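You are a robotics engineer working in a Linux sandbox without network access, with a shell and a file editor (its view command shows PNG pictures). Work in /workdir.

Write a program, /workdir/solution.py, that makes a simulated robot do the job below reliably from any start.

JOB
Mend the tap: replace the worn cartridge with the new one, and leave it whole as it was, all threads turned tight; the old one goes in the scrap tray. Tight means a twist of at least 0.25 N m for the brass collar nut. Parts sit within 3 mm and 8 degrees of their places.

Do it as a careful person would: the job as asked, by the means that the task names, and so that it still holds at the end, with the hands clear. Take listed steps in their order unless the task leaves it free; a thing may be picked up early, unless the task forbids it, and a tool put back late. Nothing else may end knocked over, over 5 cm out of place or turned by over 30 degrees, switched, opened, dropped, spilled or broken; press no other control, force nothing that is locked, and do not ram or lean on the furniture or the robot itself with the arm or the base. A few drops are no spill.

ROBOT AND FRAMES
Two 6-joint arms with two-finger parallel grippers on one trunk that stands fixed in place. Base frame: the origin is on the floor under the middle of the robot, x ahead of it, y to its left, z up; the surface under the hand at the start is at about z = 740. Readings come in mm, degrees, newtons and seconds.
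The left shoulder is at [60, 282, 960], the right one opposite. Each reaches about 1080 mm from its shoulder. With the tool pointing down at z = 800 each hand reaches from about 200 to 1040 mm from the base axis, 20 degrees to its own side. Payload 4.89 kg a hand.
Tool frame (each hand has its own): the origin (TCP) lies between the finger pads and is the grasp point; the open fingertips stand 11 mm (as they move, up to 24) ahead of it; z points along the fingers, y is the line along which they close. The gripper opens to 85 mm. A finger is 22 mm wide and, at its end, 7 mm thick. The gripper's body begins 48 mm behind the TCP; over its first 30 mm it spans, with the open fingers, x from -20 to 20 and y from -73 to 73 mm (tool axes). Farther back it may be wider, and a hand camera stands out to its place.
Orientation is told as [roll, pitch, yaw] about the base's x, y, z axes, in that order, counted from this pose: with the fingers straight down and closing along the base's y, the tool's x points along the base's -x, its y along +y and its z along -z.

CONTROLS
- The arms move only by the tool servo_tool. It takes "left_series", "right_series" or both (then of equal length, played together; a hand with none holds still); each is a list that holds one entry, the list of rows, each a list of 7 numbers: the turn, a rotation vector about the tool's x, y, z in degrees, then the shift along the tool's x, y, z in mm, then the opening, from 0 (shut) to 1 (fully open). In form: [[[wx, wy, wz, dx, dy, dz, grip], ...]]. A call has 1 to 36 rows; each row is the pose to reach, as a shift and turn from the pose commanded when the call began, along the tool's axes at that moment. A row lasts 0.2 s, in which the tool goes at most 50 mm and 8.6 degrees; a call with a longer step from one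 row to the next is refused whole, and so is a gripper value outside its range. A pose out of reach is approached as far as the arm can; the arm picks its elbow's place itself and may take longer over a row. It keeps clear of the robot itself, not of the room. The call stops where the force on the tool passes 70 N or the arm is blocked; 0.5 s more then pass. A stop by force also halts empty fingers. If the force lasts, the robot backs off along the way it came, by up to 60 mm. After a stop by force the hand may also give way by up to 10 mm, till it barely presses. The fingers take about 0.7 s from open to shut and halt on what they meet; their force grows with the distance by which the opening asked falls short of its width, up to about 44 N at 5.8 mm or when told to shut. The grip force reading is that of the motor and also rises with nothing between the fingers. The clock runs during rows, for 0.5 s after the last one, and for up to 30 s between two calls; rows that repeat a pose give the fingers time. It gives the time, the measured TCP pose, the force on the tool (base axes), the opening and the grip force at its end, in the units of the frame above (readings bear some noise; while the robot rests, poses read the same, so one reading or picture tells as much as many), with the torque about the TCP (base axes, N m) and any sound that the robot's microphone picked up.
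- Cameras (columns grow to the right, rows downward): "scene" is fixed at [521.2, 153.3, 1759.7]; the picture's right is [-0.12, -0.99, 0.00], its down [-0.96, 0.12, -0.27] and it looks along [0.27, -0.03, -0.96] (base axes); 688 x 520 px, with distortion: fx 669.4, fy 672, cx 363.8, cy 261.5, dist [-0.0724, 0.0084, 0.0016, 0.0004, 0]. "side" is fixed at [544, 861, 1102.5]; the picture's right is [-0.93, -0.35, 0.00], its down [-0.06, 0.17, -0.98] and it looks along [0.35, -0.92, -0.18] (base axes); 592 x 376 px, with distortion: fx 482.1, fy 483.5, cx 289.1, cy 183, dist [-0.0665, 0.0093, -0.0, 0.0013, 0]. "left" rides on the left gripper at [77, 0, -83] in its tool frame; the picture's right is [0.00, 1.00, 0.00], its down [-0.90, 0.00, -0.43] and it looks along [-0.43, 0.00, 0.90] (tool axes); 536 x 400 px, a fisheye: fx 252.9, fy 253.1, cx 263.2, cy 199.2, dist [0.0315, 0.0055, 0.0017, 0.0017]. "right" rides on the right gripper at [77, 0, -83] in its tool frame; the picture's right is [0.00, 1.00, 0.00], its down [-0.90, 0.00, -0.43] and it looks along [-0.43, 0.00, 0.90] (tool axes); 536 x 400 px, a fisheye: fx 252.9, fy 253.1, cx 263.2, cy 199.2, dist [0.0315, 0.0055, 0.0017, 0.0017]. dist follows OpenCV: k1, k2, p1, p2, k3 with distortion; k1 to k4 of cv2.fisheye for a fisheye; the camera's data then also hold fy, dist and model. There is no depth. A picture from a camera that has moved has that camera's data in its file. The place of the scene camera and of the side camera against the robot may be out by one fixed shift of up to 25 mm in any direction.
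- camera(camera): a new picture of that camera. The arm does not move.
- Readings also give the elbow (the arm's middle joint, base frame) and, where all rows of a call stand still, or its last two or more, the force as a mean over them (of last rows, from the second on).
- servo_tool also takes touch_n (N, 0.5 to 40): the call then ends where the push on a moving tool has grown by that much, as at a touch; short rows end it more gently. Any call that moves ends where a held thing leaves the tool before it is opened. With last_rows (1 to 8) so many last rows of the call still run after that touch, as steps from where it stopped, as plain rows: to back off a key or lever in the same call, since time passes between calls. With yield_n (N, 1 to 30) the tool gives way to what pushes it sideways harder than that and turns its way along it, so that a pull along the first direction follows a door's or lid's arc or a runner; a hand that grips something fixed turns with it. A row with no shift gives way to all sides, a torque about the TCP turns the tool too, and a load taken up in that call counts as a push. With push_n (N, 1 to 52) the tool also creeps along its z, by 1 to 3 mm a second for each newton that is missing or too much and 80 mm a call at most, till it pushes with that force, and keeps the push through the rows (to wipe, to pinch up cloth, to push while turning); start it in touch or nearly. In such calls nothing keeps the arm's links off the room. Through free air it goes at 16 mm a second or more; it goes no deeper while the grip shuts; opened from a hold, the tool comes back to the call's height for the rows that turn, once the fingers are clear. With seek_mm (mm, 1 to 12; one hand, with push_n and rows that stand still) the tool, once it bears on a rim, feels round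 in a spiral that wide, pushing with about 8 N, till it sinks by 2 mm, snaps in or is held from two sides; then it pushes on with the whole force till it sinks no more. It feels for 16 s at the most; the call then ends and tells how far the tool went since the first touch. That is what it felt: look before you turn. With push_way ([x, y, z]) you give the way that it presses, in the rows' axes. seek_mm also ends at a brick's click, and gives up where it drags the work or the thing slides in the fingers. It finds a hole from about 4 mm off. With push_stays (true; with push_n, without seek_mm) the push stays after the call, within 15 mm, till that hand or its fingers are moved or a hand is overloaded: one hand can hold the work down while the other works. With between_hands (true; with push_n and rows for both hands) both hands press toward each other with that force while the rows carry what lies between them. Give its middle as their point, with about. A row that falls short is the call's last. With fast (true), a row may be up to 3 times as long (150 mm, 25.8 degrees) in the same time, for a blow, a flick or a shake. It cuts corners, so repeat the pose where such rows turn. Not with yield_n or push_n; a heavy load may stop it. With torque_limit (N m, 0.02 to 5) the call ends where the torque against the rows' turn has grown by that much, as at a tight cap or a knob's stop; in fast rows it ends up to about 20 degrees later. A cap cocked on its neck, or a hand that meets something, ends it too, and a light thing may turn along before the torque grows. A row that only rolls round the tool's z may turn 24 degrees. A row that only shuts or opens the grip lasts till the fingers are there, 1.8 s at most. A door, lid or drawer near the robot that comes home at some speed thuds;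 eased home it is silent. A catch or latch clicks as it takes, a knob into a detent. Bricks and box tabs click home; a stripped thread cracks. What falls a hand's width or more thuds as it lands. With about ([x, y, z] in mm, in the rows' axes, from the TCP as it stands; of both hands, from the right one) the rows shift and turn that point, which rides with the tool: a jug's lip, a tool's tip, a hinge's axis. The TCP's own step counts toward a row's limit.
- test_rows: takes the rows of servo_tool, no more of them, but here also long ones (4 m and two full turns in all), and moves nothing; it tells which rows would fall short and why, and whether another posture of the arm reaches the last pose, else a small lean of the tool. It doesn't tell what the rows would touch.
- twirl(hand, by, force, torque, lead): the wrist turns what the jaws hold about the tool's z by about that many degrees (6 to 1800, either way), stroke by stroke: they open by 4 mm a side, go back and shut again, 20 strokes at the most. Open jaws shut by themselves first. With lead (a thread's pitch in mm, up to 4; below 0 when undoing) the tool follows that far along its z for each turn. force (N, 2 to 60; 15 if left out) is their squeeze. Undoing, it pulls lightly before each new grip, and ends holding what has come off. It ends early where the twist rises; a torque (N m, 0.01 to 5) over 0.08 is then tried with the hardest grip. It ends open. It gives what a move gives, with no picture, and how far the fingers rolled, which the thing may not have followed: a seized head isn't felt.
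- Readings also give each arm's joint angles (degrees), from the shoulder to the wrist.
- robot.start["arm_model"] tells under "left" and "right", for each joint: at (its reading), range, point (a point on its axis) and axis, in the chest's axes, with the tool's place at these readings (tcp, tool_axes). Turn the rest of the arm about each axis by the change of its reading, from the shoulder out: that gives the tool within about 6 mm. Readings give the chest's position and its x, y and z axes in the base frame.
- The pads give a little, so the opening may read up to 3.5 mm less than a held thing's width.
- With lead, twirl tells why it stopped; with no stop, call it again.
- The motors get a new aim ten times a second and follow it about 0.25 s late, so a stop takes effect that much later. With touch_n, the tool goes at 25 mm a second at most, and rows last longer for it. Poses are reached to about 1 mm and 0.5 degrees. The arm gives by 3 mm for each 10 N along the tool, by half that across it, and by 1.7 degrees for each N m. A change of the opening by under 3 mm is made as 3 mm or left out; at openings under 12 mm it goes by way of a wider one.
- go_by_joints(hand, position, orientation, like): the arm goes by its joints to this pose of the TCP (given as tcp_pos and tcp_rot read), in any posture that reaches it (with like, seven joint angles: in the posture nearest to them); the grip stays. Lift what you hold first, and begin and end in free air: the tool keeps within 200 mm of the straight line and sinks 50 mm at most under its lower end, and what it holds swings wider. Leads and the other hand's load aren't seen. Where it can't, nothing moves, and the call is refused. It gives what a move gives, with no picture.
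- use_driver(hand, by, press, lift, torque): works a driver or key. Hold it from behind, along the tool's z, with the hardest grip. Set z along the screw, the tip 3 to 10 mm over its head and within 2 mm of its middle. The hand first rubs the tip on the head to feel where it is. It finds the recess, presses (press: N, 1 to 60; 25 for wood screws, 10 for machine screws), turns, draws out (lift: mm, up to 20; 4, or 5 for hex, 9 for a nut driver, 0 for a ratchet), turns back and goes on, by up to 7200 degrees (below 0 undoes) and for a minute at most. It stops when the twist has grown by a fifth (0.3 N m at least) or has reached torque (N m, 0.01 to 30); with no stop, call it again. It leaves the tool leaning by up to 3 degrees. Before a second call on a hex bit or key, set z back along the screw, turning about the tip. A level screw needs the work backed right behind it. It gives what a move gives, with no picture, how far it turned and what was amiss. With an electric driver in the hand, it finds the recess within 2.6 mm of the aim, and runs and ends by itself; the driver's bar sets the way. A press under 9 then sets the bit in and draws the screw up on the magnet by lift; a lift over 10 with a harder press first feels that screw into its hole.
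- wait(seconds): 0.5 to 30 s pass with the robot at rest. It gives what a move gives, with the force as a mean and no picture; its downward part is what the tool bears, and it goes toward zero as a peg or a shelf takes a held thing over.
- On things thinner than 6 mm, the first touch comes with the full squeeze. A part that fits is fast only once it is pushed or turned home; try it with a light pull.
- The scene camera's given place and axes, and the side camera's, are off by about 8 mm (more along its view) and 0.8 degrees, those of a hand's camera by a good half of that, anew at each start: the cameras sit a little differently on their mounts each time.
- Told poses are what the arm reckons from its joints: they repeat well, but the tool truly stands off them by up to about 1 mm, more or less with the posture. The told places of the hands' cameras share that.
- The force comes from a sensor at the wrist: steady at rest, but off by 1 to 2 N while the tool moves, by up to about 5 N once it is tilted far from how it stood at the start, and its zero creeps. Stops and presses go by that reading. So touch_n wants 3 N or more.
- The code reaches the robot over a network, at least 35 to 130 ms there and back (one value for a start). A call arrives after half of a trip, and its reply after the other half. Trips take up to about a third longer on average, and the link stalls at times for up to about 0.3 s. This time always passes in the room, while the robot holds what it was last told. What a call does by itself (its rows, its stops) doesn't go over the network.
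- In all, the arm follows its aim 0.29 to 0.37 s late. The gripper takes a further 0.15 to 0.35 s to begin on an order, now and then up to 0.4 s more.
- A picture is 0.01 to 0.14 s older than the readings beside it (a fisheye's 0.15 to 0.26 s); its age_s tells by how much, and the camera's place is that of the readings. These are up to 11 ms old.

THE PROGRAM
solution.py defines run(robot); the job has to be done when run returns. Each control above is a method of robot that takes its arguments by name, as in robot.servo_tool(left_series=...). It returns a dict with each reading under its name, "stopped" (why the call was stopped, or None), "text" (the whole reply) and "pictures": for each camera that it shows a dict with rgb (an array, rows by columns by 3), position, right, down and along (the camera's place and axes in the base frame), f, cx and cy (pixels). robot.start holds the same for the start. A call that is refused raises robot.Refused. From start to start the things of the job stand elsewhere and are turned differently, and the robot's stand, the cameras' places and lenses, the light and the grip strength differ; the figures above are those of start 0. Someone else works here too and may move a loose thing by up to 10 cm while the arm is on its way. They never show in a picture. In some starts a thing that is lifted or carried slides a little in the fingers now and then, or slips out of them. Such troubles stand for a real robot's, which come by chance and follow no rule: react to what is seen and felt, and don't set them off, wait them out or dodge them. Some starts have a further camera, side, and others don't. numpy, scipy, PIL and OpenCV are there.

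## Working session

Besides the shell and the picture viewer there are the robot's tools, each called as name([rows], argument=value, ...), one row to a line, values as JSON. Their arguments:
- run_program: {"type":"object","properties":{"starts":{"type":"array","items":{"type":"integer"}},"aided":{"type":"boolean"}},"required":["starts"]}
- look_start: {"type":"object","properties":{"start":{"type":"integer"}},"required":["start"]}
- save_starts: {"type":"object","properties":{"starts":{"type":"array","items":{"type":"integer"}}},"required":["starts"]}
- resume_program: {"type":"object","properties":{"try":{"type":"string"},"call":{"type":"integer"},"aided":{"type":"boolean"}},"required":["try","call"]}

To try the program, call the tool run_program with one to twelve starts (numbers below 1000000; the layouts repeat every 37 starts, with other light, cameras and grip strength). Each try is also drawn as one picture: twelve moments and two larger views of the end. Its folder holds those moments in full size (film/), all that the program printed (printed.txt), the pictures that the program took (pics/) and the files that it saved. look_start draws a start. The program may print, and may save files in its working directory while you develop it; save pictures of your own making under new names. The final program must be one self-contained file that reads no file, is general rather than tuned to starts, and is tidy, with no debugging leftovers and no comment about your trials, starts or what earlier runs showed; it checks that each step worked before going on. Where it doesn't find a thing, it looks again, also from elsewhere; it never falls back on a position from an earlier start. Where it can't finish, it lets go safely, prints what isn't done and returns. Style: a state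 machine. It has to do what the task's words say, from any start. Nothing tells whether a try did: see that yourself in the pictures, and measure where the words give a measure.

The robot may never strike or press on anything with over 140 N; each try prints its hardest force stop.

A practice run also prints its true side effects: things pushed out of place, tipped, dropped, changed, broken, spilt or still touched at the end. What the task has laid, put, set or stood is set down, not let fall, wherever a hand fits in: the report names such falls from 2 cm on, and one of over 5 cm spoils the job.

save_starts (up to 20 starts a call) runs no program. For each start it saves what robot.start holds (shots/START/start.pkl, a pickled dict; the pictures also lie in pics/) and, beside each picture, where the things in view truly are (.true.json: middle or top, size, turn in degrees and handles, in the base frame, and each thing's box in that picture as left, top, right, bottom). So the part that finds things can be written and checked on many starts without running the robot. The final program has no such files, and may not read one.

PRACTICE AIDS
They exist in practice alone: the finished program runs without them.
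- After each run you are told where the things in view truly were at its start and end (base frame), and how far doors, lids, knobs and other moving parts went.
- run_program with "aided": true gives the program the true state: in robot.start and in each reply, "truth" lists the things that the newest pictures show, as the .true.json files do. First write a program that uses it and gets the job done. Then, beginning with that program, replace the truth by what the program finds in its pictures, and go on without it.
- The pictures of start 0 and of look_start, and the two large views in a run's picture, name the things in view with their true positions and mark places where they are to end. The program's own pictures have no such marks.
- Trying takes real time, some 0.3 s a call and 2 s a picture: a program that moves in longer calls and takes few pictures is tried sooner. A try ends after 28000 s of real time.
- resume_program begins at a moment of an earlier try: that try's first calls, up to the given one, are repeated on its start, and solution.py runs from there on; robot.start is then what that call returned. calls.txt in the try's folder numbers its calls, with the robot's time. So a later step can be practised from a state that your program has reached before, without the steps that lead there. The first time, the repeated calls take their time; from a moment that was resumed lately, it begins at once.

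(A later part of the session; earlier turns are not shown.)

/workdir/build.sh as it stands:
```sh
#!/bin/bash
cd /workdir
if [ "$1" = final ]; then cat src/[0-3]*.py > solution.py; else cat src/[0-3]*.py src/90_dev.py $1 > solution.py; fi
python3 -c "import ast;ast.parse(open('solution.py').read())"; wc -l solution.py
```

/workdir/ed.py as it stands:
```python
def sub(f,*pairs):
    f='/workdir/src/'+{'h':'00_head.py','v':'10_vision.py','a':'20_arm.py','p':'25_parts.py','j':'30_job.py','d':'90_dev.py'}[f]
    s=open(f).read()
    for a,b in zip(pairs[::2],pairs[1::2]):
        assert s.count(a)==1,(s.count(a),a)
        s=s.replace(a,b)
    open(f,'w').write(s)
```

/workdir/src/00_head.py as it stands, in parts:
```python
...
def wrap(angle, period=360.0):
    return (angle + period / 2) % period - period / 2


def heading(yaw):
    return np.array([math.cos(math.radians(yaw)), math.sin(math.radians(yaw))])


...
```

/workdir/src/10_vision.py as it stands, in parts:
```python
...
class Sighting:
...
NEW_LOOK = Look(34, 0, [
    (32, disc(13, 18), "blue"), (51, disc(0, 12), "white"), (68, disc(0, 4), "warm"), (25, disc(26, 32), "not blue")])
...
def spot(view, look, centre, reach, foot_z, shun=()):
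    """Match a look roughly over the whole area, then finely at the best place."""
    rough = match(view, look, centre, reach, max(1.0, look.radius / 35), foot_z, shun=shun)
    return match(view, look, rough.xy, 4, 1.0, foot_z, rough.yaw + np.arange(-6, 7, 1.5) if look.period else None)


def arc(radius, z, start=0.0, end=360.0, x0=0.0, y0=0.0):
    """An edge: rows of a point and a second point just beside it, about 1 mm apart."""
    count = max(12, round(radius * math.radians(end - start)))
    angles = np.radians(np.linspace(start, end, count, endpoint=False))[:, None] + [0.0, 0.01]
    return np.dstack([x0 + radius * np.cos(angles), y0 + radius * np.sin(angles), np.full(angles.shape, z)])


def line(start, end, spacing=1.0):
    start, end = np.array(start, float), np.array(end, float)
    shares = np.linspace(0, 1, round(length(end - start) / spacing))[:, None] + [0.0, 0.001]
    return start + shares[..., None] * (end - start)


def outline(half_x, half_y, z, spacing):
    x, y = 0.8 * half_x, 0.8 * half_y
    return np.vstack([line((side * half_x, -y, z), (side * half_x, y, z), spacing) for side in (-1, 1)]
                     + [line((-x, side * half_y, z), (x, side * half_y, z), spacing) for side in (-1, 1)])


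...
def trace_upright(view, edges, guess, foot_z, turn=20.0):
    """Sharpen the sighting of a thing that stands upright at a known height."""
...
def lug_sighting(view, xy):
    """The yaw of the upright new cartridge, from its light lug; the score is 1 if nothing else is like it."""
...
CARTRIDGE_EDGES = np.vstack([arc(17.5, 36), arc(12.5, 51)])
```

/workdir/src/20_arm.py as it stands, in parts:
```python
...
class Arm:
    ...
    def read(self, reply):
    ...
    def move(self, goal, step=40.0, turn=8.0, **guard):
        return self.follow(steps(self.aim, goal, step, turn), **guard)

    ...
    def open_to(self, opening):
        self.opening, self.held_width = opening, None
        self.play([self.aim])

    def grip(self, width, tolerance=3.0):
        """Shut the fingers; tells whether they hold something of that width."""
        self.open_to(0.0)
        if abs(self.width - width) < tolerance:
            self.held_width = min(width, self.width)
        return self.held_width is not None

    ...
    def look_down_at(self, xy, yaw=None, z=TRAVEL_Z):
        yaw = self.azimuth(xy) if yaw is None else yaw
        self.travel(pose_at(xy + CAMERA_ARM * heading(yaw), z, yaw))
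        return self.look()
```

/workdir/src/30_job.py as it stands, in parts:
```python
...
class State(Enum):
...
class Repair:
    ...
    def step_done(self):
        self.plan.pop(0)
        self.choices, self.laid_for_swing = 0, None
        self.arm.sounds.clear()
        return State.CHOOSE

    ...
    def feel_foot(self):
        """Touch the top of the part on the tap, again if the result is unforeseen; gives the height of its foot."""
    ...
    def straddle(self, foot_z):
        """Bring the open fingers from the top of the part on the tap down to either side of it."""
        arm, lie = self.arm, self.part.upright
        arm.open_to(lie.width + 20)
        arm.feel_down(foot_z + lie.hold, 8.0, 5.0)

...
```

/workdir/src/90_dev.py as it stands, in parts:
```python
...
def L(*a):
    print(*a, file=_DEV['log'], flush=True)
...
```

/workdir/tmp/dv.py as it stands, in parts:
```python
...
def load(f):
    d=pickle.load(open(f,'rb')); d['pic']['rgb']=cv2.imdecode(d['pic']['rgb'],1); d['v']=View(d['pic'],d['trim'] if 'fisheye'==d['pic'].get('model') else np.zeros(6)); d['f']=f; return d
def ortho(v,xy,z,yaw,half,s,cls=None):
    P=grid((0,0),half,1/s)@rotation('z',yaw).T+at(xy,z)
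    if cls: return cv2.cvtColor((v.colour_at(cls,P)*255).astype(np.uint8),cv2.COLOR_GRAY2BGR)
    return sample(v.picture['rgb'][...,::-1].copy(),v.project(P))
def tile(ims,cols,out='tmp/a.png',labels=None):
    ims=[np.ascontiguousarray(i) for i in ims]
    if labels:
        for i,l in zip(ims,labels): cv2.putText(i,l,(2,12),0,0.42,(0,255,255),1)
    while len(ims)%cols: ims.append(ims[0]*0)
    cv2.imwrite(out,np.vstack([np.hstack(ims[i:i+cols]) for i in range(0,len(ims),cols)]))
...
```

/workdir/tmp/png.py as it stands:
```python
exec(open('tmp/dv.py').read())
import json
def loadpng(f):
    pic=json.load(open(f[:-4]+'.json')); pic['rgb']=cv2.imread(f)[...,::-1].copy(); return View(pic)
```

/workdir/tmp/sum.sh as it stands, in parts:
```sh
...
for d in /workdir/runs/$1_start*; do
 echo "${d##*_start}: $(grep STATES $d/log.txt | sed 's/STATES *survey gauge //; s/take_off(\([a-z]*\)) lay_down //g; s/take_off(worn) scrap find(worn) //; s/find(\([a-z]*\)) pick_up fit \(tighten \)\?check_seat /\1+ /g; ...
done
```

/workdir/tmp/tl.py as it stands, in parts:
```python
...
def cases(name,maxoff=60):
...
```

```bash
cd /workdir && grep -v "travel\|settle\|feel_foot\|look<" runs/046_start410/log.txt | sed 's/ F \[[^]]*\]//; s/stopped in row//' | cut -c1-230; cat > tmp/y.py <<'E'
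exec(open('tmp/png.py').read())
ims=[];labs=[]
for f in sorted(glob.glob('runs/046_start410/*.pkl')):
    d=load(f); ims.append(ortho(d['v'],np.array([730.3,116.3]),860,-1,35,5)); labs.append(str(d['tr']))
ims.append(cv2.resize(d['pic']['rgb'][...,::-1],(351,351)))
tile(ims,3,labels=labs)
E
python3 tmp/y.py
```

```text
   PIC 004_dev_new (array([731.49, 115.82]), 806.0, -7.0, 0)
 11 t443 l open_to<straddle  [730.1 116.6 903.6] [-0.1 -0.1 -1.7] Tz 0.01 w 44.8 | part x1.4 y-0.7 h97.6 yaw-5 tilt0 foot806  
 12 t445 l feel_down<straddle {'touch_n': 8.0} [730.  116.8 868.1] [-0.1  0.  -1.7] Tz 0.01 w 44.8 | part x1.5 y-0.9 h62.1 yaw-5 tilt0 foot806  
 13 t447 l open_to<grip  [730.1 116.2 868.3] [-0.1  0.  -1.7] Tz 0.07 w 24.9 | part x1.4 y-0.3 h62.3 yaw-5 tilt0 foot806  
 14 t450 l  {'torque_limit': 0.3} [730.1 116.1 868.3] [-0.1 -0.1  1.8] Tz -0.24 w 24.9 | part x1.4 y-0.2 h62.3 yaw-5 tilt0 foot806  
 15 t451 l open_to  [730.1 116.2 868.3] [-0.1 -0.1  2.3] Tz 0.0 w 45.1 | part x1.4 y-0.3 h62.3 yaw-5 tilt0 foot806  
 16 t452 l rise  [730.  116.2 918.4] [-0.1 -0.1  2.3] Tz 0.0 w 45.1 | part x1.5 y-0.3 h112.4 yaw-5 tilt0 foot806  
   PIC 020_dev_new (array([731.5 , 115.92]), 806.0, -3.0, 0)
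 27 t467 l open_to<straddle  [730.2 116.4 904. ] [-0.1  0.  -1.6] Tz 0.0 w 45.1 | part x1.3 y-0.4 h98.0 yaw-1 tilt0 foot806  
 28 t470 l feel_down<straddle {'touch_n': 8.0} [730.1 116.4 868.6] [ 0.   0.  -1.6] Tz 0.01 w 45.1 | part x1.4 y-0.4 h62.6 yaw-1 tilt0 foot806  
 29 t471 l open_to<grip  [730.1 116.1 868.6] [-0.1  0.  -1.6] Tz 0.05 w 24.9 | part x1.4 y-0.1 h62.6 yaw-1 tilt0 foot806  
 30 t474 l  {'torque_limit': 0.3} [730.1 116.2 868.6] [-0.1  0.   1.8] Tz -0.25 w 24.9 | part x1.4 y0.8 h62.6 yaw-2 tilt0 foot806  
 31 t475 l open_to  [730.1 116.2 868.5] [-0.1  0.   2.3] Tz 0.01 w 45.6 | part x1.4 y-0.3 h62.5 yaw-2 tilt0 foot806  
 32 t476 l rise  [730.3 116.4 918.8] [-0.1  0.   2.3] Tz 0.0 w 45.6 | part x1.2 y-0.4 h112.8 yaw-2 tilt0 foot806  
   PIC 036_dev_new (array([731.5, 116. ]), 806.0, 0.0, 0)
 43 t492 l open_to<straddle  [730.6 116.3 903.9] [-0.1  0.  -1.4] Tz 0.01 w 44.8 | part x0.9 y-0.3 h97.9 yaw1 tilt0 foot806  
 44 t494 l feel_down<straddle {'touch_n': 8.0} [730.4 116.3 868.3] [-0.1  0.  -1.4] Tz 0.02 w 44.8 | part x1.1 y-0.3 h62.3 yaw1 tilt0 foot806  
 45 t496 l open_to<grip  [730.4 116.3 868.3] [-0.1  0.  -1.4] Tz 0.11 w 24.9 | part x1.1 y0.7 h62.3 yaw1 tilt0 foot806  
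 46 t499 l  {'torque_limit': 0.3} [730.5 116.3 868.2] [0.  0.  3.8] Tz -0.25 w 24.9 | part x1.0 y-0.2 h62.2 yaw1 tilt0 foot806  
 47 t500 l open_to  [730.5 116.3 868.2] [0.  0.  4.3] Tz 0.01 w 45.6 | part x1.0 y-0.2 h62.2 yaw1 tilt0 foot806  
 48 t501 l rise  [730.3 116.5 918.7] [-0.1 -0.1  4.3] Tz 0.0 w 45.6 | part x1.2 y-0.5 h112.7 yaw1 tilt0 foot806  
   PIC 052_dev_new (array([731.49, 116.13]), 806.0, 5.0, 0)
 59 t517 l open_to<straddle  [730.4 116.2 903.7] [ 0.   0.  -1.6] Tz 0.01 w 45.1 | part x1.1 y-0.0 h97.7 yaw7 tilt0 foot806  
 60 t519 l feel_down<straddle {'touch_n': 8.0} [730.4 116.5 868.7] [ 0.   0.  -1.6] Tz 0.02 w 45.1 | part x1.1 y-0.3 h62.7 yaw7 tilt0 foot806  
 61 t521 l open_to<grip  [730.4 116.4 868.8] [ 0.   0.  -1.5] Tz 0.18 w 24.9 | part x1.1 y-0.2 h62.8 yaw6 tilt0 foot806  
 62 t523 l  {'torque_limit': 0.3} [730.3 116.7 868.8] [ 0.1  0.1 -9.3] Tz 0.24 w 24.9 | part x1.1 y0.4 h62.8 yaw6 tilt0 foot806  
 63 t524 l open_to  [730.3 116.7 868.8] [ 0.1  0.1 -9.6] Tz 0.01 w 45.6 | part x1.1 y0.4 h62.8 yaw7 tilt0 foot806  
 64 t526 l rise  [730.1 116.9 918.5] [ 0.1  0.1 -9.6] Tz 0.0 w 45.6 | part x1.4 y0.3 h112.5 yaw7 tilt0 foot806  
   PIC 068_dev_new (array([731.5 , 116.92]), 806.0, -3.0, 0)
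 75 t541 l open_to<straddle  [730.7 116.5 903.8] [ 0.1  0.2 -1.7] Tz 0.0 w 45.1 | part x0.8 y0.4 h97.8 yaw-1 tilt0 foot806  
 76 t543 l feel_down<straddle {'touch_n': 8.0} [730.2 116.5 868.1] [ 0.1  0.2 -1.7] Tz 0.02 w 45.1 | part x1.3 y0.5 h62.1 yaw-1 tilt0 foot806  
 77 t544 l open_to<grip  [730.2 116.5 868.1] [ 0.1  0.2 -1.7] Tz -0.04 w 24.9 | part x1.3 y0.5 h62.1 yaw-1 tilt0 foot806  
 78 t548 l  {'torque_limit': 0.3} [730.1 115.7 868.3] [ 0.2  0.1 -8.2] Tz -0.07 w 24.9 | part x0.4 y0.1 h62.3 yaw-1 tilt0 foot806  8 (left hand): the torque grew by the amount asked 
 79 t549 l open_to  [730.1 115.7 868.3] [ 0.2  0.1 -8.2] Tz 0.01 w 45.6 | part x0.4 y0.1 h62.3 yaw-1 tilt0 foot806  
 80 t550 l rise  [729.6 115.7 918.3] [ 0.2  0.1 -8.2] Tz 0.01 w 45.6 | part x0.9 y0.2 h112.3 yaw-1 tilt0 foot806  
```

View /workdir/tmp/a.png

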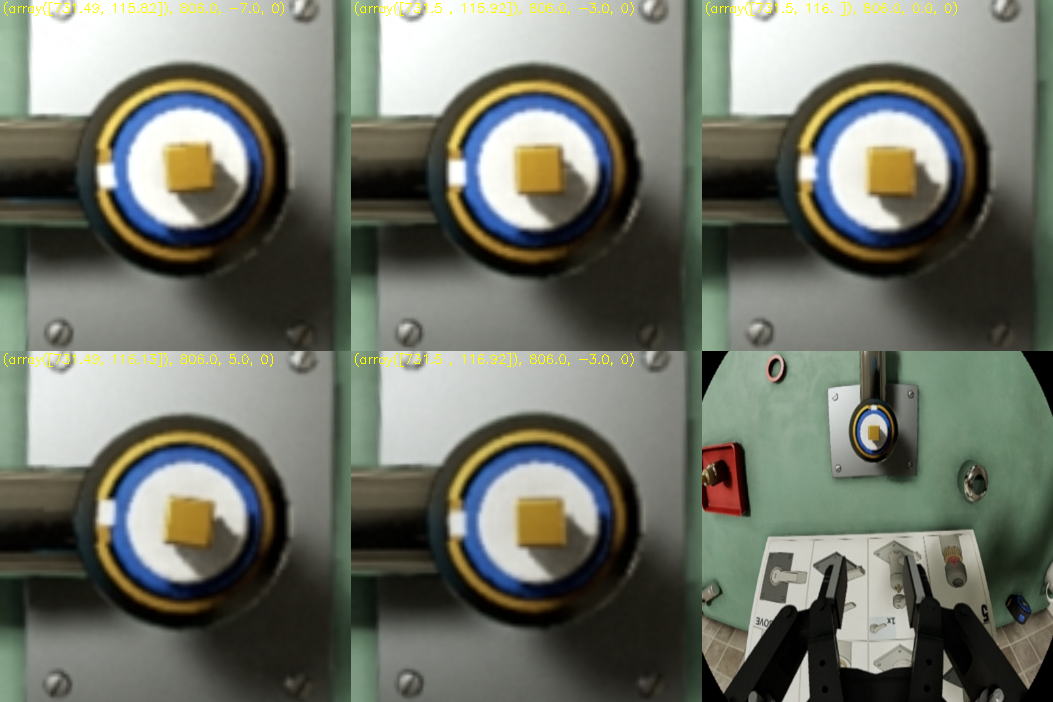

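```bash
cd /workdir && cat > tmp/y.py <<'E'
__name__='x'
exec(open('tmp/tl.py').read())
lug=np.vstack([line((-18,s*2.5,36),(-21,s*2.5,36),0.5) for s in (-1,1)])
E=dict(stem=outline(4.5,4.5,70,0.5),stem5=outline(4.5,4.5,69.5,0.25),all=np.vstack([CARTRIDGE_EDGES,outline(4.5,4.5,70,0.5),lug]),lug=np.vstack([CARTRIDGE_EDGES,lug]))
def meas(v,xy,yaw,foot):
    r=[trace_upright(v,e,Sighting(xy,yaw),foot).yaw for e in E.values()]
    return r
for f in sorted(glob.glob('runs/046_start410/*.pkl')):
    d=load(f); s=spot(d['v'],NEW_LOOK,np.array([730.3,116.3]),6,806); print(d['tr'][2],np.array(meas(d['v'],s.xy,-1.6,806)))
R=[]; rng=np.random.default_rng(0)
for f,t,off in cases('new',25):
    if t['tilt']>3: continue
    d=load(f); y=t['yaw']+90; s=spot(d['v'],NEW_LOOK,np.array(t['centre'][:2]),6,740); s=trace_upright(d['v'],CARTRIDGE_EDGES,s,740)
    R.append(wrap(np.array(meas(d['v'],s.xy,y+rng.uniform(-7,7),740)+[lug_sighting(d['v'],s.xy).yaw])-y))
R=np.array(R); print(len(R),np.median(R,0),np.percentile(abs(R),[50,90,98,100],axis=0))
E
python3 tmp/y.py
```

```text
-7.0 [-7.51 -8.33 -5.73 -5.51]
-3.0 [-4.72 -4.71 -2.59 -2.69]
0.0 [-2.71 -2.81  0.01 -0.15]
5.0 [5.39 5.1  4.57 1.07]
-3.0 [-3.32 -3.8  -2.5  -2.65]
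149 [-0.02  0.08  0.07  0.07  0.  ] [[ 1.99  1.81  0.59  0.53  1.  ]
 [ 6.01  5.97  1.34  1.31  1.  ]
 [ 8.14  8.52  2.11  3.35  3.  ]
 [11.99 14.97  4.28 15.77 22.  ]]
```

```bash
cd /workdir && python3 - <<'E'
from ed import sub
sub('v','''CARTRIDGE_EDGES = np.vstack([arc(17.5, 36), arc(12.5, 51)])
''','''CARTRIDGE_EDGES = np.vstack([arc(17.5, 36), arc(12.5, 51)])
KEYED_EDGES = np.vstack([CARTRIDGE_EDGES, outline(4.5, 4.5, 70, 0.5)]
                        + [line((-18, side, 36), (-21, side, 36), 0.5) for side in (-2.5, 2.5)])
''')
sub('j','''    CHECK_SEAT = auto()
''','''    CHECK_SEAT = auto()
    ALIGN = auto()
''','''State.CHECK_SEAT: self.check_seat, State.RECOVER: self.recover,
            State.LET_GO''','''State.CHECK_SEAT: self.check_seat, State.ALIGN: self.align,
            State.RECOVER: self.recover, State.LET_GO''',
'''        return self.step_done() if abs(excess) < 1.5 else State.CHOOSE
''','''        if abs(excess) >= 1.5:
            return State.CHOOSE
        return State.ALIGN if part is self.new else self.step_done()

    def align(self):
        """Look down on the seated cartridge, and twist it until its lug lies in the middle of the slot."""
        arm, part = self.arm, self.part
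        for tolerance in (2.0, 2.0, 3.0, 4.0):
            view = arm.look_down_at(self.tap.xy, self.tap.yaw)
            askew = trace_upright(view, KEYED_EDGES, self.tap, part.home_z).yaw - self.tap.yaw
            if abs(askew) < tolerance:
                return self.step_done()
            self.straddle(self.feel_foot())
            if arm.grip(part.upright.width):
                arm.move(arm.aim - np.r_[np.zeros(5), askew], turn=1.0, torque_limit=0.5)
            arm.open_to(part.upright.width + 20)
        return State.CHOOSE
''')
E
cat > exp22.py <<'E'

_fit = Repair.fit
def fit(s):
    if s.part is s.new and not hasattr(s, 'inj'):
        s.inj = [-8, -6.5, -5, -3, 0, 3, 5, 6.5, 8, 0, 11, -11][int(s.tap.xy[0] * 100) % 12]
        s.part.twist += s.inj; L('INJ', s.inj)
    return _fit(s)
Repair.fit = fit
E
./build.sh exp22.py
```

```text
1502 solution.py
```

run_program(starts=[413,414,415,416,417,418,419,420,421,422,423,432], aided=true)

```text
start 413: the program ran to its end; ended at 845 s after 382 calls; force stops 0; side effects: none; picture: runs/047_start413/film.png
truly, at the start (base frame, mm): new cartridge middle [615.0, 87.0, 775.0], turned 50.0 degrees; chrome dome cover middle [745.0, 48.0, 844.0], turned -94.0 degrees; chrome tap lever middle [713.0, 50.0, 875.0], turned -94.0 degrees; scrap tray inside top [786.0, -130.0, 744.0], turned -89.0 degrees
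truly, at the end (base frame, mm): new cartridge middle [744.0, 47.0, 841.0], turned -95.0 degrees; chrome dome cover middle [745.0, 48.0, 844.0], turned -94.0 degrees; chrome tap lever middle [713.0, 51.0, 875.0], turned -95.0 degrees; worn cartridge middle [783.0, -125.0, 779.0], turned -127.0 degrees; scrap tray inside top [786.0, -130.0, 744.0], turned -89.0 degrees
The lever slipped out of the fingers.
The tap is mended.
real 670

start 414: the program ran to its end; ended at 1096 s after 512 calls; force stops 0; side effects: none; picture: runs/047_start414/film.png
truly, at the start (base frame, mm): new cartridge middle [865.0, -119.0, 775.0], turned -168.0 degrees; chrome dome cover middle [830.0, 110.0, 844.0], turned -97.0 degrees; chrome tap lever middle [799.0, 114.0, 875.0], turned -97.0 degrees; scrap tray inside top [713.0, -222.0, 744.0], turned -106.0 degrees; scrap tray middle [713.0, -222.0, 751.0], turned -106.0 degrees
truly, at the end (base frame, mm): new cartridge middle [829.0, 110.0, 841.0], turned -98.0 degrees; chrome dome cover middle [830.0, 110.0, 844.0], turned -97.0 degrees; chrome tap lever middle [799.0, 114.0, 875.0], turned -98.0 degrees; worn cartridge middle [689.0, -195.0, 765.0], turned -147.0 degrees; scrap tray inside top [713.0, -222.0, 744.0], turned -106.0 degrees
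The worn cartridge slipped out of the fingers.
The worn cartridge slipped out of the fingers.
The worn cartridge slipped out of the fingers.
The tap is mended.
real 820

start 415: the program ran to its end; ended at 768 s after 359 calls; force stops 0; side effects: none; picture: runs/047_start415/film.png
truly, at the start (base frame, mm): new cartridge middle [511.0, 259.0, 775.0], turned -56.0 degrees; chrome dome cover middle [683.0, 330.0, 844.0], turned -79.0 degrees; chrome tap lever middle [652.0, 324.0, 875.0], turned -79.0 degrees; scrap tray inside top [737.0, 3.0, 744.0], turned -55.0 degrees; scrap tray middle [737.0, 3.0, 751.0], turned -55.0 degrees
truly, at the end (base frame, mm): new cartridge middle [682.0, 330.0, 841.0], turned -80.0 degrees; chrome dome cover middle [683.0, 330.0, 844.0], turned -79.0 degrees; chrome tap lever middle [652.0, 324.0, 875.0], turned -80.0 degrees; worn cartridge middle [736.0, 3.0, 779.0], turned -121.0 degrees; scrap tray inside top [737.0, 3.0, 744.0], turned -55.0 degrees
The tap is mended.
real 603

start 416: the program ran to its end; ended at 818 s after 378 calls; force stops 0; side effects: none; picture: runs/047_start416/film.png
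truly, at the start (base frame, mm): new cartridge middle [792.0, -103.0, 775.0], turned -144.0 degrees; chrome dome cover middle [786.0, 111.0, 844.0], turned -91.0 degrees; chrome tap lever middle [755.0, 111.0, 875.0], turned -91.0 degrees; scrap tray inside top [740.0, -254.0, 744.0], turned -103.0 degrees; scrap tray middle [740.0, -254.0, 751.0], turned -103.0 degrees
truly, at the end (base frame, mm): new cartridge middle [785.0, 111.0, 841.0], turned -92.0 degrees; chrome dome cover middle [786.0, 111.0, 844.0], turned -91.0 degrees; chrome tap lever middle [755.0, 111.0, 875.0], turned -91.0 degrees; worn cartridge middle [727.0, -240.0, 779.0], turned -124.0 degrees; scrap tray inside top [740.0, -254.0, 744.0], turned -103.0 degrees
The stop ring slipped out of the fingers.
The tap is mended.
real 638

start 417: the program ran to its end; ended at 721 s after 321 calls; force stops 0; side effects: none; picture: runs/047_start417/film.png
truly, at the start (base frame, mm): new cartridge middle [608.0, -71.0, 775.0], turned 94.0 degrees; chrome dome cover middle [736.0, 117.0, 844.0], turned -90.0 degrees; chrome tap lever middle [705.0, 117.0, 875.0], turned -90.0 degrees; scrap tray inside top [809.0, -215.0, 744.0], turned -118.0 degrees; tap leaflet middle [951.0, 112.0, 873.0], turned -90.0 degrees
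truly, at the end (base frame, mm): new cartridge middle [735.0, 116.0, 841.0], turned -90.0 degrees; chrome dome cover middle [736.0, 117.0, 844.0], turned -90.0 degrees; chrome tap lever middle [705.0, 118.0, 875.0], turned -92.0 degrees; worn cartridge middle [796.0, -203.0, 779.0], turned -130.0 degrees; scrap tray inside top [809.0, -215.0, 744.0], turned -118.0 degrees
The new cartridge slipped out of the fingers.
The tap is mended.
real 571

start 418: the program ran to its end; ended at 794 s after 359 calls; force stops 0; side effects: none; picture: runs/047_start418/film.png
truly, at the start (base frame, mm): new cartridge middle [933.0, 195.0, 775.0], turned -25.0 degrees; chrome dome cover middle [836.0, 224.0, 844.0], turned -84.0 degrees; chrome tap lever middle [805.0, 220.0, 875.0], turned -84.0 degrees; scrap tray inside top [852.0, -20.0, 744.0], turned -150.0 degrees
truly, at the end (base frame, mm): new cartridge middle [835.0, 223.0, 841.0], turned -84.0 degrees; chrome dome cover middle [836.0, 224.0, 844.0], turned -84.0 degrees; chrome tap lever middle [805.0, 220.0, 875.0], turned -84.0 degrees; worn cartridge middle [850.0, -19.0, 779.0], turned -119.0 degrees; scrap tray inside top [852.0, -20.0, 744.0], turned -150.0 degrees
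The tap is mended.
real 625

start 419: the program ran to its end; ended at 835 s after 375 calls; force stops 0; side effects: none; picture: runs/047_start419/film.png
truly, at the start (base frame, mm): new cartridge middle [714.0, 40.0, 775.0], turned 1.0 degrees; chrome dome cover middle [886.0, 82.0, 844.0], turned -92.0 degrees; chrome tap lever middle [855.0, 83.0, 875.0], turned -92.0 degrees; scrap tray inside top [794.0, -200.0, 744.0], turned 178.0 degrees; scrap tray middle [794.0, -200.0, 751.0], turned 178.0 degrees
truly, at the end (base frame, mm): new cartridge middle [885.0, 82.0, 841.0], turned -93.0 degrees; chrome dome cover middle [886.0, 82.0, 844.0], turned -92.0 degrees; chrome tap lever middle [855.0, 84.0, 875.0], turned -93.0 degrees; worn cartridge middle [780.0, -186.0, 779.0], turned -130.0 degrees; scrap tray inside top [794.0, -200.0, 744.0], turned 178.0 degrees
The tap is mended.
real 641

start 420: the program ran to its end; ended at 683 s after 295 calls; force stops 0; side effects: none; picture: runs/047_start420/film.png
truly, at the start (base frame, mm): new cartridge middle [737.0, 114.0, 775.0], turned 66.0 degrees; chrome dome cover middle [723.0, 278.0, 844.0], turned -85.0 degrees; chrome tap lever middle [692.0, 276.0, 875.0], turned -85.0 degrees; scrap tray inside top [652.0, -77.0, 744.0], turned -57.0 degrees
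truly, at the end (base frame, mm): new cartridge middle [723.0, 278.0, 841.0], turned -84.0 degrees; chrome dome cover middle [723.0, 278.0, 844.0], turned -85.0 degrees; chrome tap lever middle [692.0, 275.0, 875.0], turned -84.0 degrees; worn cartridge middle [650.0, -75.0, 779.0], turned -130.0 degrees; scrap tray inside top [652.0, -77.0, 744.0], turned -57.0 degrees
The tap is mended.
real 542

start 421: the program ran to its end; ended at 797 s after 336 calls; force stops 0; side effects: none; picture: runs/047_start421/film.png
truly, at the start (base frame, mm): new cartridge middle [889.0, -335.0, 775.0], turned -114.0 degrees; chrome dome cover middle [877.0, -142.0, 844.0], turned -104.0 degrees; chrome tap lever middle [847.0, -134.0, 875.0], turned -104.0 degrees; scrap tray inside top [705.0, -223.0, 744.0], turned 110.0 degrees
truly, at the end (base frame, mm): new cartridge middle [876.0, -141.0, 841.0], turned -105.0 degrees; chrome dome cover middle [877.0, -142.0, 844.0], turned -104.0 degrees; chrome tap lever middle [847.0, -133.0, 875.0], turned -105.0 degrees; worn cartridge middle [701.0, -226.0, 779.0], turned -73.0 degrees; scrap tray inside top [705.0, -223.0, 744.0], turned 110.0 degrees
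The tap is mended.
real 624

start 422: the program ran to its end; ended at 903 s after 402 calls; force stops 0; side effects: none; picture: runs/047_start422/film.png
truly, at the start (base frame, mm): new cartridge middle [773.0, 236.0, 775.0], turned 121.0 degrees; chrome dome cover middle [880.0, 144.0, 844.0], turned -92.0 degrees; chrome tap lever middle [848.0, 145.0, 875.0], turned -92.0 degrees; scrap tray inside top [821.0, -112.0, 744.0], turned -69.0 degrees
truly, at the end (base frame, mm): new cartridge middle [879.0, 144.0, 841.0], turned -91.0 degrees; chrome dome cover middle [880.0, 144.0, 844.0], turned -92.0 degrees; chrome tap lever middle [849.0, 144.0, 875.0], turned -90.0 degrees; worn cartridge middle [807.0, -101.0, 779.0], turned -126.0 degrees; scrap tray inside top [821.0, -112.0, 744.0], turned -69.0 degrees
The dome cover slipped out of the fingers.
The new cartridge slipped out of the fingers.
The tap is mended.
real 703

start 423: the program ran to its end; ended at 689 s after 300 calls; force stops 0; side effects: none; picture: runs/047_start423/film.png
truly, at the start (base frame, mm): new cartridge middle [803.0, 163.0, 775.0], turned -69.0 degrees; chrome dome cover middle [797.0, 304.0, 844.0], turned -75.0 degrees; chrome tap lever middle [766.0, 296.0, 875.0], turned -75.0 degrees; scrap tray inside top [816.0, -40.0, 744.0], turned -89.0 degrees
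truly, at the end (base frame, mm): new cartridge middle [796.0, 304.0, 841.0], turned -73.0 degrees; chrome dome cover middle [797.0, 304.0, 844.0], turned -76.0 degrees; chrome tap lever middle [766.0, 297.0, 876.0], turned -76.0 degrees; worn cartridge middle [814.0, -37.0, 779.0], turned -122.0 degrees; scrap tray inside top [816.0, -40.0, 744.0], turned -89.0 degrees
The lever slipped out of the fingers.
The tap is mended.
real 558

start 432: the program ran to its end; ended at 690 s after 303 calls; force stops 0; side effects: none; picture: runs/047_start432/film.png
truly, at the start (base frame, mm): new cartridge middle [881.0, 63.0, 775.0], turned 34.0 degrees; chrome dome cover middle [899.0, 217.0, 844.0], turned -86.0 degrees; chrome tap lever middle [868.0, 214.0, 875.0], turned -86.0 degrees; scrap tray inside top [701.0, 81.0, 744.0], turned 108.0 degrees
truly, at the end (base frame, mm): new cartridge middle [897.0, 217.0, 841.0], turned -86.0 degrees; chrome dome cover middle [899.0, 217.0, 844.0], turned -86.0 degrees; chrome tap lever middle [868.0, 215.0, 875.0], turned -86.0 degrees; worn cartridge middle [697.0, 83.0, 779.0], turned -123.0 degrees; scrap tray inside top [701.0, 81.0, 744.0], turned 108.0 degrees
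The tap is mended.
real 560
```

```bash
cd /workdir && cat > tmp/al.py <<'E'
import glob,re,sys
for f in sorted(glob.glob(f'runs/{sys.argv[1]}_*/log.txt')):
    t=open(f).read(); tap=float(re.search(r'TAP Sighting.*float64\(([-\d.]+)',t)[1]); out=[]
    for m in re.finditer(r'PIC \d+_align_new \(array\(.*?\), [\d.]+, ([-\d.]+), \d+\)\n.*yaw=np.float64\(([-\d.e]+)\), score=([\d.]+)',t):
        out.append('true %.1f seen %.1f (%.2f)'%(float(m[1])-tap,float(m[2])-tap,float(m[3])))
    print(f[9:17],re.findall('INJ (.*)',t),t.count('== FIT new'),' | '.join(out),re.findall(r"align \{'torq.*Tz ([-\d.]+)",t))
E
python3 tmp/al.py 047
```

```text
start413 ['-8'] 2 true -0.5 seen -0.8 (0.80) []
start414 ['-6.5'] 2 true -0.4 seen -0.9 (0.79) []
start415 ['-11'] 2 true -0.4 seen -0.5 (0.79) []
start416 ['-3'] 2 true -1.5 seen -1.6 (0.74) []
start417 ['-11'] 2 true 0.4 seen 0.5 (0.78) []
start418 ['6.5'] 2 true -0.2 seen -0.6 (0.78) []
start419 ['8'] 2 true -1.0 seen -1.2 (0.68) []
start420 ['5'] 1 true 5.2 seen 4.7 (0.82) | true 1.2 seen 0.3 (0.76) ['0.32']
start421 ['5'] 1 true 5.4 seen 6.3 (0.72) | true -0.6 seen 0.1 (0.73) ['0.22']
start422 ['-6.5'] 2 true 0.2 seen -0.7 (0.74) []
start423 ['3'] 1 true 2.7 seen 1.7 (0.80) []
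start432 ['-5'] 1 true -4.4 seen -3.6 (0.81) | true -0.4 seen -0.7 (0.75) ['-0.18']
```

```bash
cd /workdir && f=runs/047_start414/log.txt; grep STATES $f | cut -c1-900; awk '/== TAKE_OFF worn/,/== FIND new/' $f | grep -v "spot\|PIC\|look<\|settle\|travel" | sed 's/ F \[[^]]*\]//; s/stopped in row//; s/Tz [-0-9.]*//; s/np.float64//; s/Sighting//' | cut -c1-200 | tail -48; cat > tmp/y.py <<'E'
exec(open('tmp/png.py').read())
fs=sorted(glob.glob('runs/047_start414/*_worn.pkl'))[-6:]
tile([cv2.resize(load(f)['pic']['rgb'][...,::-1],(402,300)) for f in fs],3,labels=[f[18:] for f in fs])
E
python3 tmp/y.py
```

```text
STATES  survey gauge take_off(lever) lay_down take_off(dome) lay_down take_off(stop) lay_down take_off(collar) lay_down take_off(worn) scrap recover find(worn) pick_up scrap recover find(worn) pick_up find(worn) pick_up scrap recover find(worn) pick_up find(worn) pick_up scrap find(worn) find(new) find(new) pick_up lay_down find(new) pick_up fit check_seat take_off(new) lay_down find(new) pick_up fit check_seat align find(collar) pick_up fit tighten check_seat find(stop) pick_up fit check_seat find(dome) pick_up fit check_seat find(lever) pick_up fit check_seat withdraw
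== FIND worn cartridge
      match ['TRAY_LOOK'] (xy=array([ 632.29, -118.13]), yaw=(30.0), score=0.04350218176841736)
      in_tray False
      plan_grip [765.2 -50.3 768.    0.    0.   82.5]
189 t374 l approach<pick_up {'touch_n': 10} [765.5 -50.4 838.2] [ 0.   0.2 82.6]  w 58.7 | part x-19.5 y2.2 h98.2 yaw-180 tilt90 foot740  
190 t376 l approach<pick_up {'touch_n': 10} [765.6 -50.3 811.7] [ 0.   0.2 82.6]  w 58.7 | part x-19.6 y2.3 h71.7 yaw-180 tilt90 foot740  
191 t379 l pick_up {'touch_n': 5} [765.7 -50.2 768. ] [ 0.   0.2 82.6]  w 58.7 | part x-19.8 y2.4 h28.0 yaw-180 tilt90 foot740  
192 t382 l open_to<grip  [765.7 -50.1 768.1] [ 0.   0.2 82.6]  w 37.4 | part x-19.6 y0.3 h29.1 yaw-179 tilt90 foot739  
      way_out [0. 0.]
193 t383 l rise<pick_up  [765.5 -50.2 782.9] [ 0.   0.2 82.6]  w 37.4 | part x-19.5 y0.1 h28.9 yaw-179 tilt90 foot754  
== SCRAP worn cartridge
== RECOVER worn cartridge
195 t385 l open_to<grip  [765.1 -50.3 925.8] [ 0.   0.2 82.6]  w 0.0 | part x-42.3 y13.6 h191.8 yaw-1 tilt90 foot734  
196 t387 l open_to<recover  [765.1 -50.3 925.8] [ 0.   0.2 82.6]  w 44.6 | part x-42.3 y13.6 h191.8 yaw-1 tilt90 foot734  
199 t393 l open_to<feel_foot  [830.5 110.  926.4] [-0.2  0.  -7.5]  w 0.0 | part x-57.4 y-209.8 h192.4 yaw90 tilt90 foot734  
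200 t397 l feel_down<feel_foot {'touch_n': 5.0} [830.3 110.  892.5] [-0.2  0.1 -7.5]  w 0.0 | part x-57.2 y-209.8 h158.5 yaw90 tilt90 foot734  
201 t398 l rise<feel_foot  [830.3 109.8 896.7] [-0.2  0.  -7.5]  w 0.0 | part x-57.2 y-209.6 h162.7 yaw90 tilt90 foot734  
203 t400 l feel_down<feel_foot {'touch_n': 5.0} [830.4 109.9 892.4] [-0.2  0.  -7.5]  w 0.0 | part x-57.3 y-209.7 h158.4 yaw90 tilt90 foot734  
204 t400 l rise<feel_foot  [830.3 109.9 897. ] [-0.2  0.  -7.5]  w 0.0 | part x-57.2 y-209.7 h163.0 yaw90 tilt90 foot734  
      feel_foot 798.8
== FIND worn cartridge
      match ['TRAY_LOOK'] (xy=array([ 695.29, -118.13]), yaw=(7.5), score=0.21645021438598633)
      in_tray False
      plan_grip [750.01 -74.27 768.     0.     0.   -97.5 ]
231 t451 l approach<pick_up {'touch_n': 10} [750.  -74.3 838. ] [  0.1   0.  -97.6]  w 58.3 | part x16.6 y-1.6 h104.0 yaw180 tilt90 foot734  
232 t453 l approach<pick_up {'touch_n': 10} [749.9 -74.3 811. ] [  0.1   0.  -97.6]  w 58.3 | part x16.6 y-1.5 h77.0 yaw180 tilt90 foot734  
      match ['WORN_LYING_LOOK'] (xy=array([749.01, -82.27]), yaw=(-97.5), score=0.5997647643089294)
== FIND worn cartridge
      match ['TRAY_LOOK'] (xy=array([ 650.29, -118.13]), yaw=(15.0), score=0.153062641620636)
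      in_tray False
      plan_grip [750.01 -74.27 768.     0.     0.    82.5 ]
242 t472 l approach<pick_up {'touch_n': 10} [750.1 -74.2 838.1] [ 0.   0.  82.5]  w 58.3 | part x-16.7 y1.7 h104.1 yaw-0 tilt90 foot734  
243 t474 l approach<pick_up {'touch_n': 10} [749.8 -73.9 811.7] [ 0.  -0.1 82.5]  w 58.3 | part x-16.9 y1.4 h77.7 yaw-0 tilt90 foot734  
244 t477 l pick_up {'touch_n': 5} [750.1 -73.9 767.7] [ 0.   0.  82.5]  w 58.3 | part x-17.0 y1.7 h33.7 yaw-0 tilt90 foot734  
245 t479 l open_to<grip  [750.1 -73.9 767.8] [ 0.   0.  82.5]  w 37.1 | part x-16.8 y0.7 h33.8 yaw0 tilt90 foot734  
      way_out [0. 0.]
246 t481 l rise<pick_up  [749.9 -73.9 783.1] [ 0.   0.  82.5]  w 37.1 | part x-15.8 y0.7 h34.1 yaw0 tilt90 foot749  
== SCRAP worn cartridge
      match ['TRAY_LOOK'] (xy=array([ 713.29, -220.13]), yaw=(75.0), score=0.9684791564941406)
251 t489 l carry<scrap  [ 702.2 -209.7  853. ] [  0.1   0.1 -44.4]  w 37.1 | part x-16.1 y-0.9 h34.0 yaw-1 tilt90 foot819  
254 t493 l set_down<scrap {'touch_n': 6} [ 702.5 -209.7  792.6] [  0.1   0.1 -44.3]  w 37.1 | part x-16.3 y-1.1 h33.6 yaw-1 tilt90 foot759  
255 t496 l feel_down<set_down {'touch_n': 4.0} [ 702.3 -209.6  778.1] [  0.1   0.2 -44.3]  w 37.1 | part x-16.8 y-0.3 h34.1 yaw-1 tilt90 foot744  11 (left hand): TOUCH 
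256 t497 l open_to<set_down  [ 702.3 -209.6  778.1] [  0.1   0.2 -44.3]  w 56.5 | part x-18.3 y0.8 h41.1 yaw-13 tilt83 foot737  
257 t498 l set_down<scrap  [ 702.5 -209.5  813.3] [  0.1   0.2 -44.3]  w 56.5 | part x-18.3 y0.6 h76.3 yaw-13 tilt83 foot737  
== FIND worn cartridge
      match ['TRAY_LOOK'] (xy=array([ 713.29, -220.13]), yaw=(75.0), score=0.7995865941047668)
      in_tray True
== FIND new cartridge
```

View /workdir/tmp/a.png

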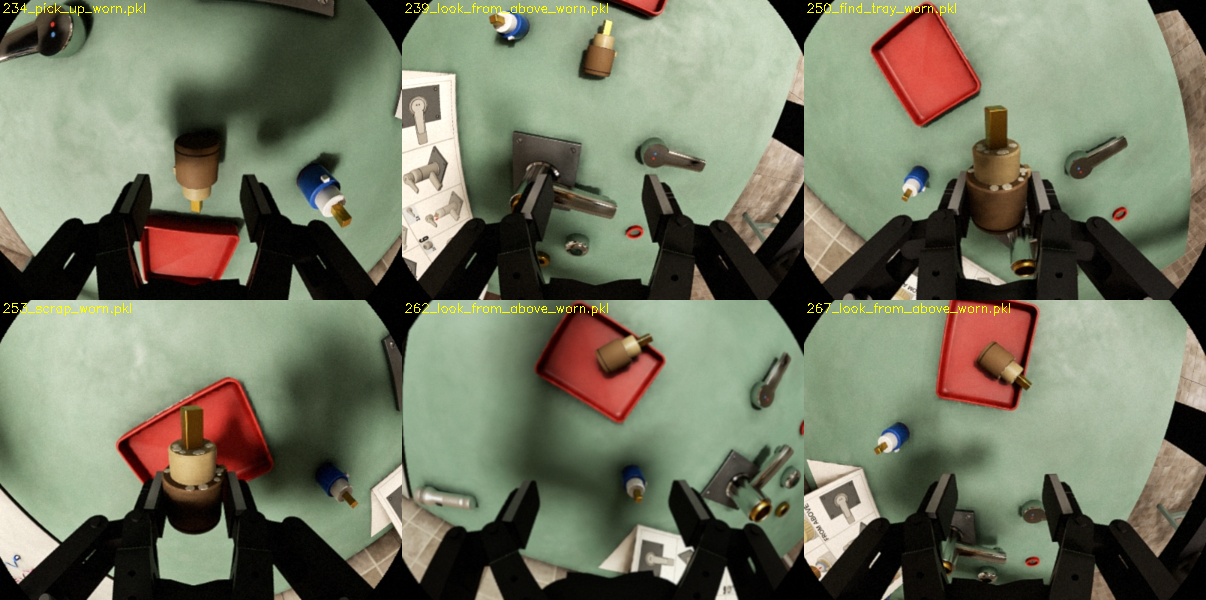

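```bash
cd /workdir && python3 - <<'E'
from ed import sub
sub('j','''        xy = self.tray.xy - 15 * (far or lie is not self.worn.upright) * heading(yaw)
''','''        back = np.mean(lie.spine) * heading(self.worn.twist)[0] if any(lie.spine) else 15 * far
        xy = self.tray.xy - back * heading(yaw)
''')
E
for s in 416 418; do f=runs/047_start$s/log.txt; grep STATES $f | grep -o "find(new).*align"; awk '/INJ/,/== LAY_DOWN new/' $f | grep -v "spot\|PIC\|look<\|settle\|travel" | sed 's/stopped in row//; s/np.float64//; s/Sighting//' | cut -c1-200 | head -12; done
```

```text
find(new) pick_up fit lay_down find(new) pick_up fit check_seat align
INJ -3
== FIT new cartridge
181 t366 l carry<fit  [786.5 111.  926.6] [ 0.3  0.1 -4.5] F [0 0 0] Tz -0.03 w 24.8 | part x0.0 y-0.1 h71.6 yaw-0 tilt1 foot855  
183 t368 l fit<fit  [786.6 110.6 925.9] [-0.1 -0.1 -4.5] F [ 0  0 -1] Tz -0.04 w 24.8 | part x-0.0 y-0.7 h70.9 yaw-0 tilt2 foot855  
184 t371 l feel_down<fit {'touch_n': 6.0} [786.8 111.1 900. ] [ 0.2  0.  -4.5] F [0 1 0] Tz 0.01 w 24.8 | part x-0.3 y-0.3 h71.0 yaw-0 tilt1 foot829  13 (left hand): TOUCH 
185 t372 l rise<fit  [786.8 110.9 903.8] [ 0.2  0.  -4.5] F [-1  0 -1] Tz -0.02 w 24.8 | part x-0.3 y-0.1 h70.8 yaw-0 tilt1 foot833  
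186 t373 l fit<fit  [787.6 110.9 903.9] [ 0.4  0.2 -4.5] F [-2  1 -2] Tz -0.03 w 24.8 | part x-0.1 y-0.0 h71.9 yaw-0 tilt1 foot832  
187 t374 l feel_down<fit {'touch_n': 6.0} [787.7 110.9 899.7] [ 0.2  0.1 -4.5] F [-1  0  0] Tz -0.02 w 24.8 | part x-0.2 y-0.0 h71.7 yaw-0 tilt2 foot828  4 (left hand): TOUCH 
188 t375 l rise<fit  [787.8 110.7 903.6] [ 0.3  0.2 -4.5] F [-2  2 -1] Tz -0.01 w 24.8 | part x-0.3 y0.1 h71.6 yaw-0 tilt2 foot832  
189 t376 l fit<fit  [786.5 111.  903.7] [ 0.2 -0.3 -4.5] F [ 1  2 -2] Tz 0.0 w 24.8 | part x0.0 y-0.1 h70.7 yaw-0 tilt1 foot833  
190 t378 l feel_down<fit {'touch_n': 6.0} [786.2 110.9 899.7] [ 0.1 -0.2 -4.5] F [0 1 0] Tz 0.0 w 24.8 | part x0.3 y-0.0 h70.7 yaw-0 tilt1 foot829  5 (left hand): TOUCH 
191 t379 l rise<fit  [785.4 111.  904.2] [ 0.1  0.  -4.5] F [ 1  2 -1] Tz 0.0 w 24.8 | part x0.1 y-0.1 h71.2 yaw-0 tilt2 foot833  
find(new) pick_up fit check_seat take_off(new) lay_down find(new) pick_up fit check_seat align
INJ 6.5
== FIT new cartridge
152 t305 l carry<fit  [835.5 223.  925.7] [ -0.1  -0.1 -17.1] F [0 0 0] Tz 0.01 w 24.5 | part x-0.2 y0.4 h64.7 yaw33 tilt0 foot861  
154 t306 l fit<fit  [835.6 222.9 925.5] [ -0.1  -0.1 -17. ] F [1 0 0] Tz 0.0 w 24.5 | part x-0.3 y0.4 h64.5 yaw33 tilt0 foot861  
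155 t311 l feel_down<fit {'touch_n': 6.0} [836.4 223.1 888.2] [  0.   -0.1 -17. ] F [ 1  0 -4] Tz 0.03 w 24.5 | part x-0.1 y0.3 h64.2 yaw33 tilt0 foot824  18 (left hand): TOUCH 
156 t316 l feel_down<fit {'touch_n': 30.0} [837.2 223.4 873.9] [ -0.3  -0.5 -17. ] F [-1  1 29] Tz 0.0 w 24.5 | part x-0.7 y-0.2 h64.9 yaw33 tilt3 foot809  
157 t318 l open_to<fit  [837.2 223.5 873.9] [ -0.3  -0.5 -17. ] F [1 0 1] Tz 0.0 w 45.4 | part x-0.7 y-0.3 h64.9 yaw33 tilt3 foot809  
== CHECK_SEAT new cartridge
161 t324 l open_to<feel_foot  [835.8 223.2 935.7] [-0.1 -0.1  6.2] F [-1  0  1] Tz -0.01 w 0.0 | part x0.7 y0.1 h126.7 yaw10 tilt3 foot809  
162 t328 l feel_down<feel_foot {'touch_n': 5.0} [835.9 223.3 904.3] [-0.1 -0.1  6.2] F [0 0 2] Tz 0.02 w 0.0 | part x0.6 y0.1 h95.3 yaw10 tilt3 foot809  19 (left hand): TOUCH 
163 t329 l rise<feel_foot  [835.8 223.3 908.7] [-0.1 -0.1  6.2] F [0 0 1] Tz -0.02 w 0.0 | part x0.7 y0.0 h99.7 yaw10 tilt3 foot809  
165 t331 l feel_down<feel_foot {'touch_n': 5.0} [836.3 223.2 904.3] [-0.1 -0.1  6.2] F [0 0 2] Tz 0.02 w 0.0 | part x0.2 y0.2 h95.3 yaw10 tilt3 foot809  5 (left hand): TOUCH 
```

```bash
cd /workdir && ./build.sh final; python3 tmp/lint.py; wc -l solution.py; diff solution.py tmp/final_v4.py
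```

```text
1422 solution.py
long []
blank3 [] trail []
unused ['_', '__init__', '__post_init__']
warm 13; white 2; grey 9; tan 2; brown 3; bench 10; red dot 2; blue dot 2; plain 4; red 6; pink 3; blue 5; brass 7; not red 1; not pink 4; not blue 1; not warm 7; 1422 solution.py
386,387d385
< KEYED_EDGES = np.vstack([CARTRIDGE_EDGES, outline(4.5, 4.5, 70, 0.5)]
<                         + [line((-18, side, 36), (-21, side, 36), 0.5) for side in (-2.5, 2.5)])
730d727
<     ALIGN = auto()
777,778c774,775
<             State.TIGHTEN: self.tighten, State.CHECK_SEAT: self.check_seat, State.ALIGN: self.align,
<             State.RECOVER: self.recover, State.LET_GO: self.let_go, State.WITHDRAW: self.withdraw,
---
>             State.TIGHTEN: self.tighten, State.CHECK_SEAT: self.check_seat, State.RECOVER: self.recover,
>             State.LET_GO: self.let_go, State.WITHDRAW: self.withdraw,
1062,1078c1059
<         if abs(excess) >= 1.5:
<             return State.CHOOSE
<         return State.ALIGN if part is self.new else self.step_done()
< 
<     def align(self):
<         """Look down on the seated cartridge, and twist it until its lug lies in the middle of the slot."""
<         arm, part = self.arm, self.part
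<         for tolerance in (2.0, 2.0, 3.0, 4.0):
<             view = arm.look_down_at(self.tap.xy, self.tap.yaw)
<             askew = trace_upright(view, KEYED_EDGES, self.tap, part.home_z).yaw - self.tap.yaw
<             if abs(askew) < tolerance:
<                 return self.step_done()
<             self.straddle(self.feel_foot())
<             if arm.grip(part.upright.width):
<                 arm.move(arm.aim - np.r_[np.zeros(5), askew], turn=1.0, torque_limit=0.5)
<             arm.open_to(part.upright.width + 20)
<         return State.CHOOSE
---
>         return self.step_done() if abs(excess) < 1.5 else State.CHOOSE
1139,1140c1120
<         back = np.mean(lie.spine) * heading(self.worn.twist)[0] if any(lie.spine) else 15 * far
<         xy = self.tray.xy - back * heading(yaw)
---
>         xy = self.tray.xy - 15 * (far or lie is not self.worn.upright) * heading(yaw)
```

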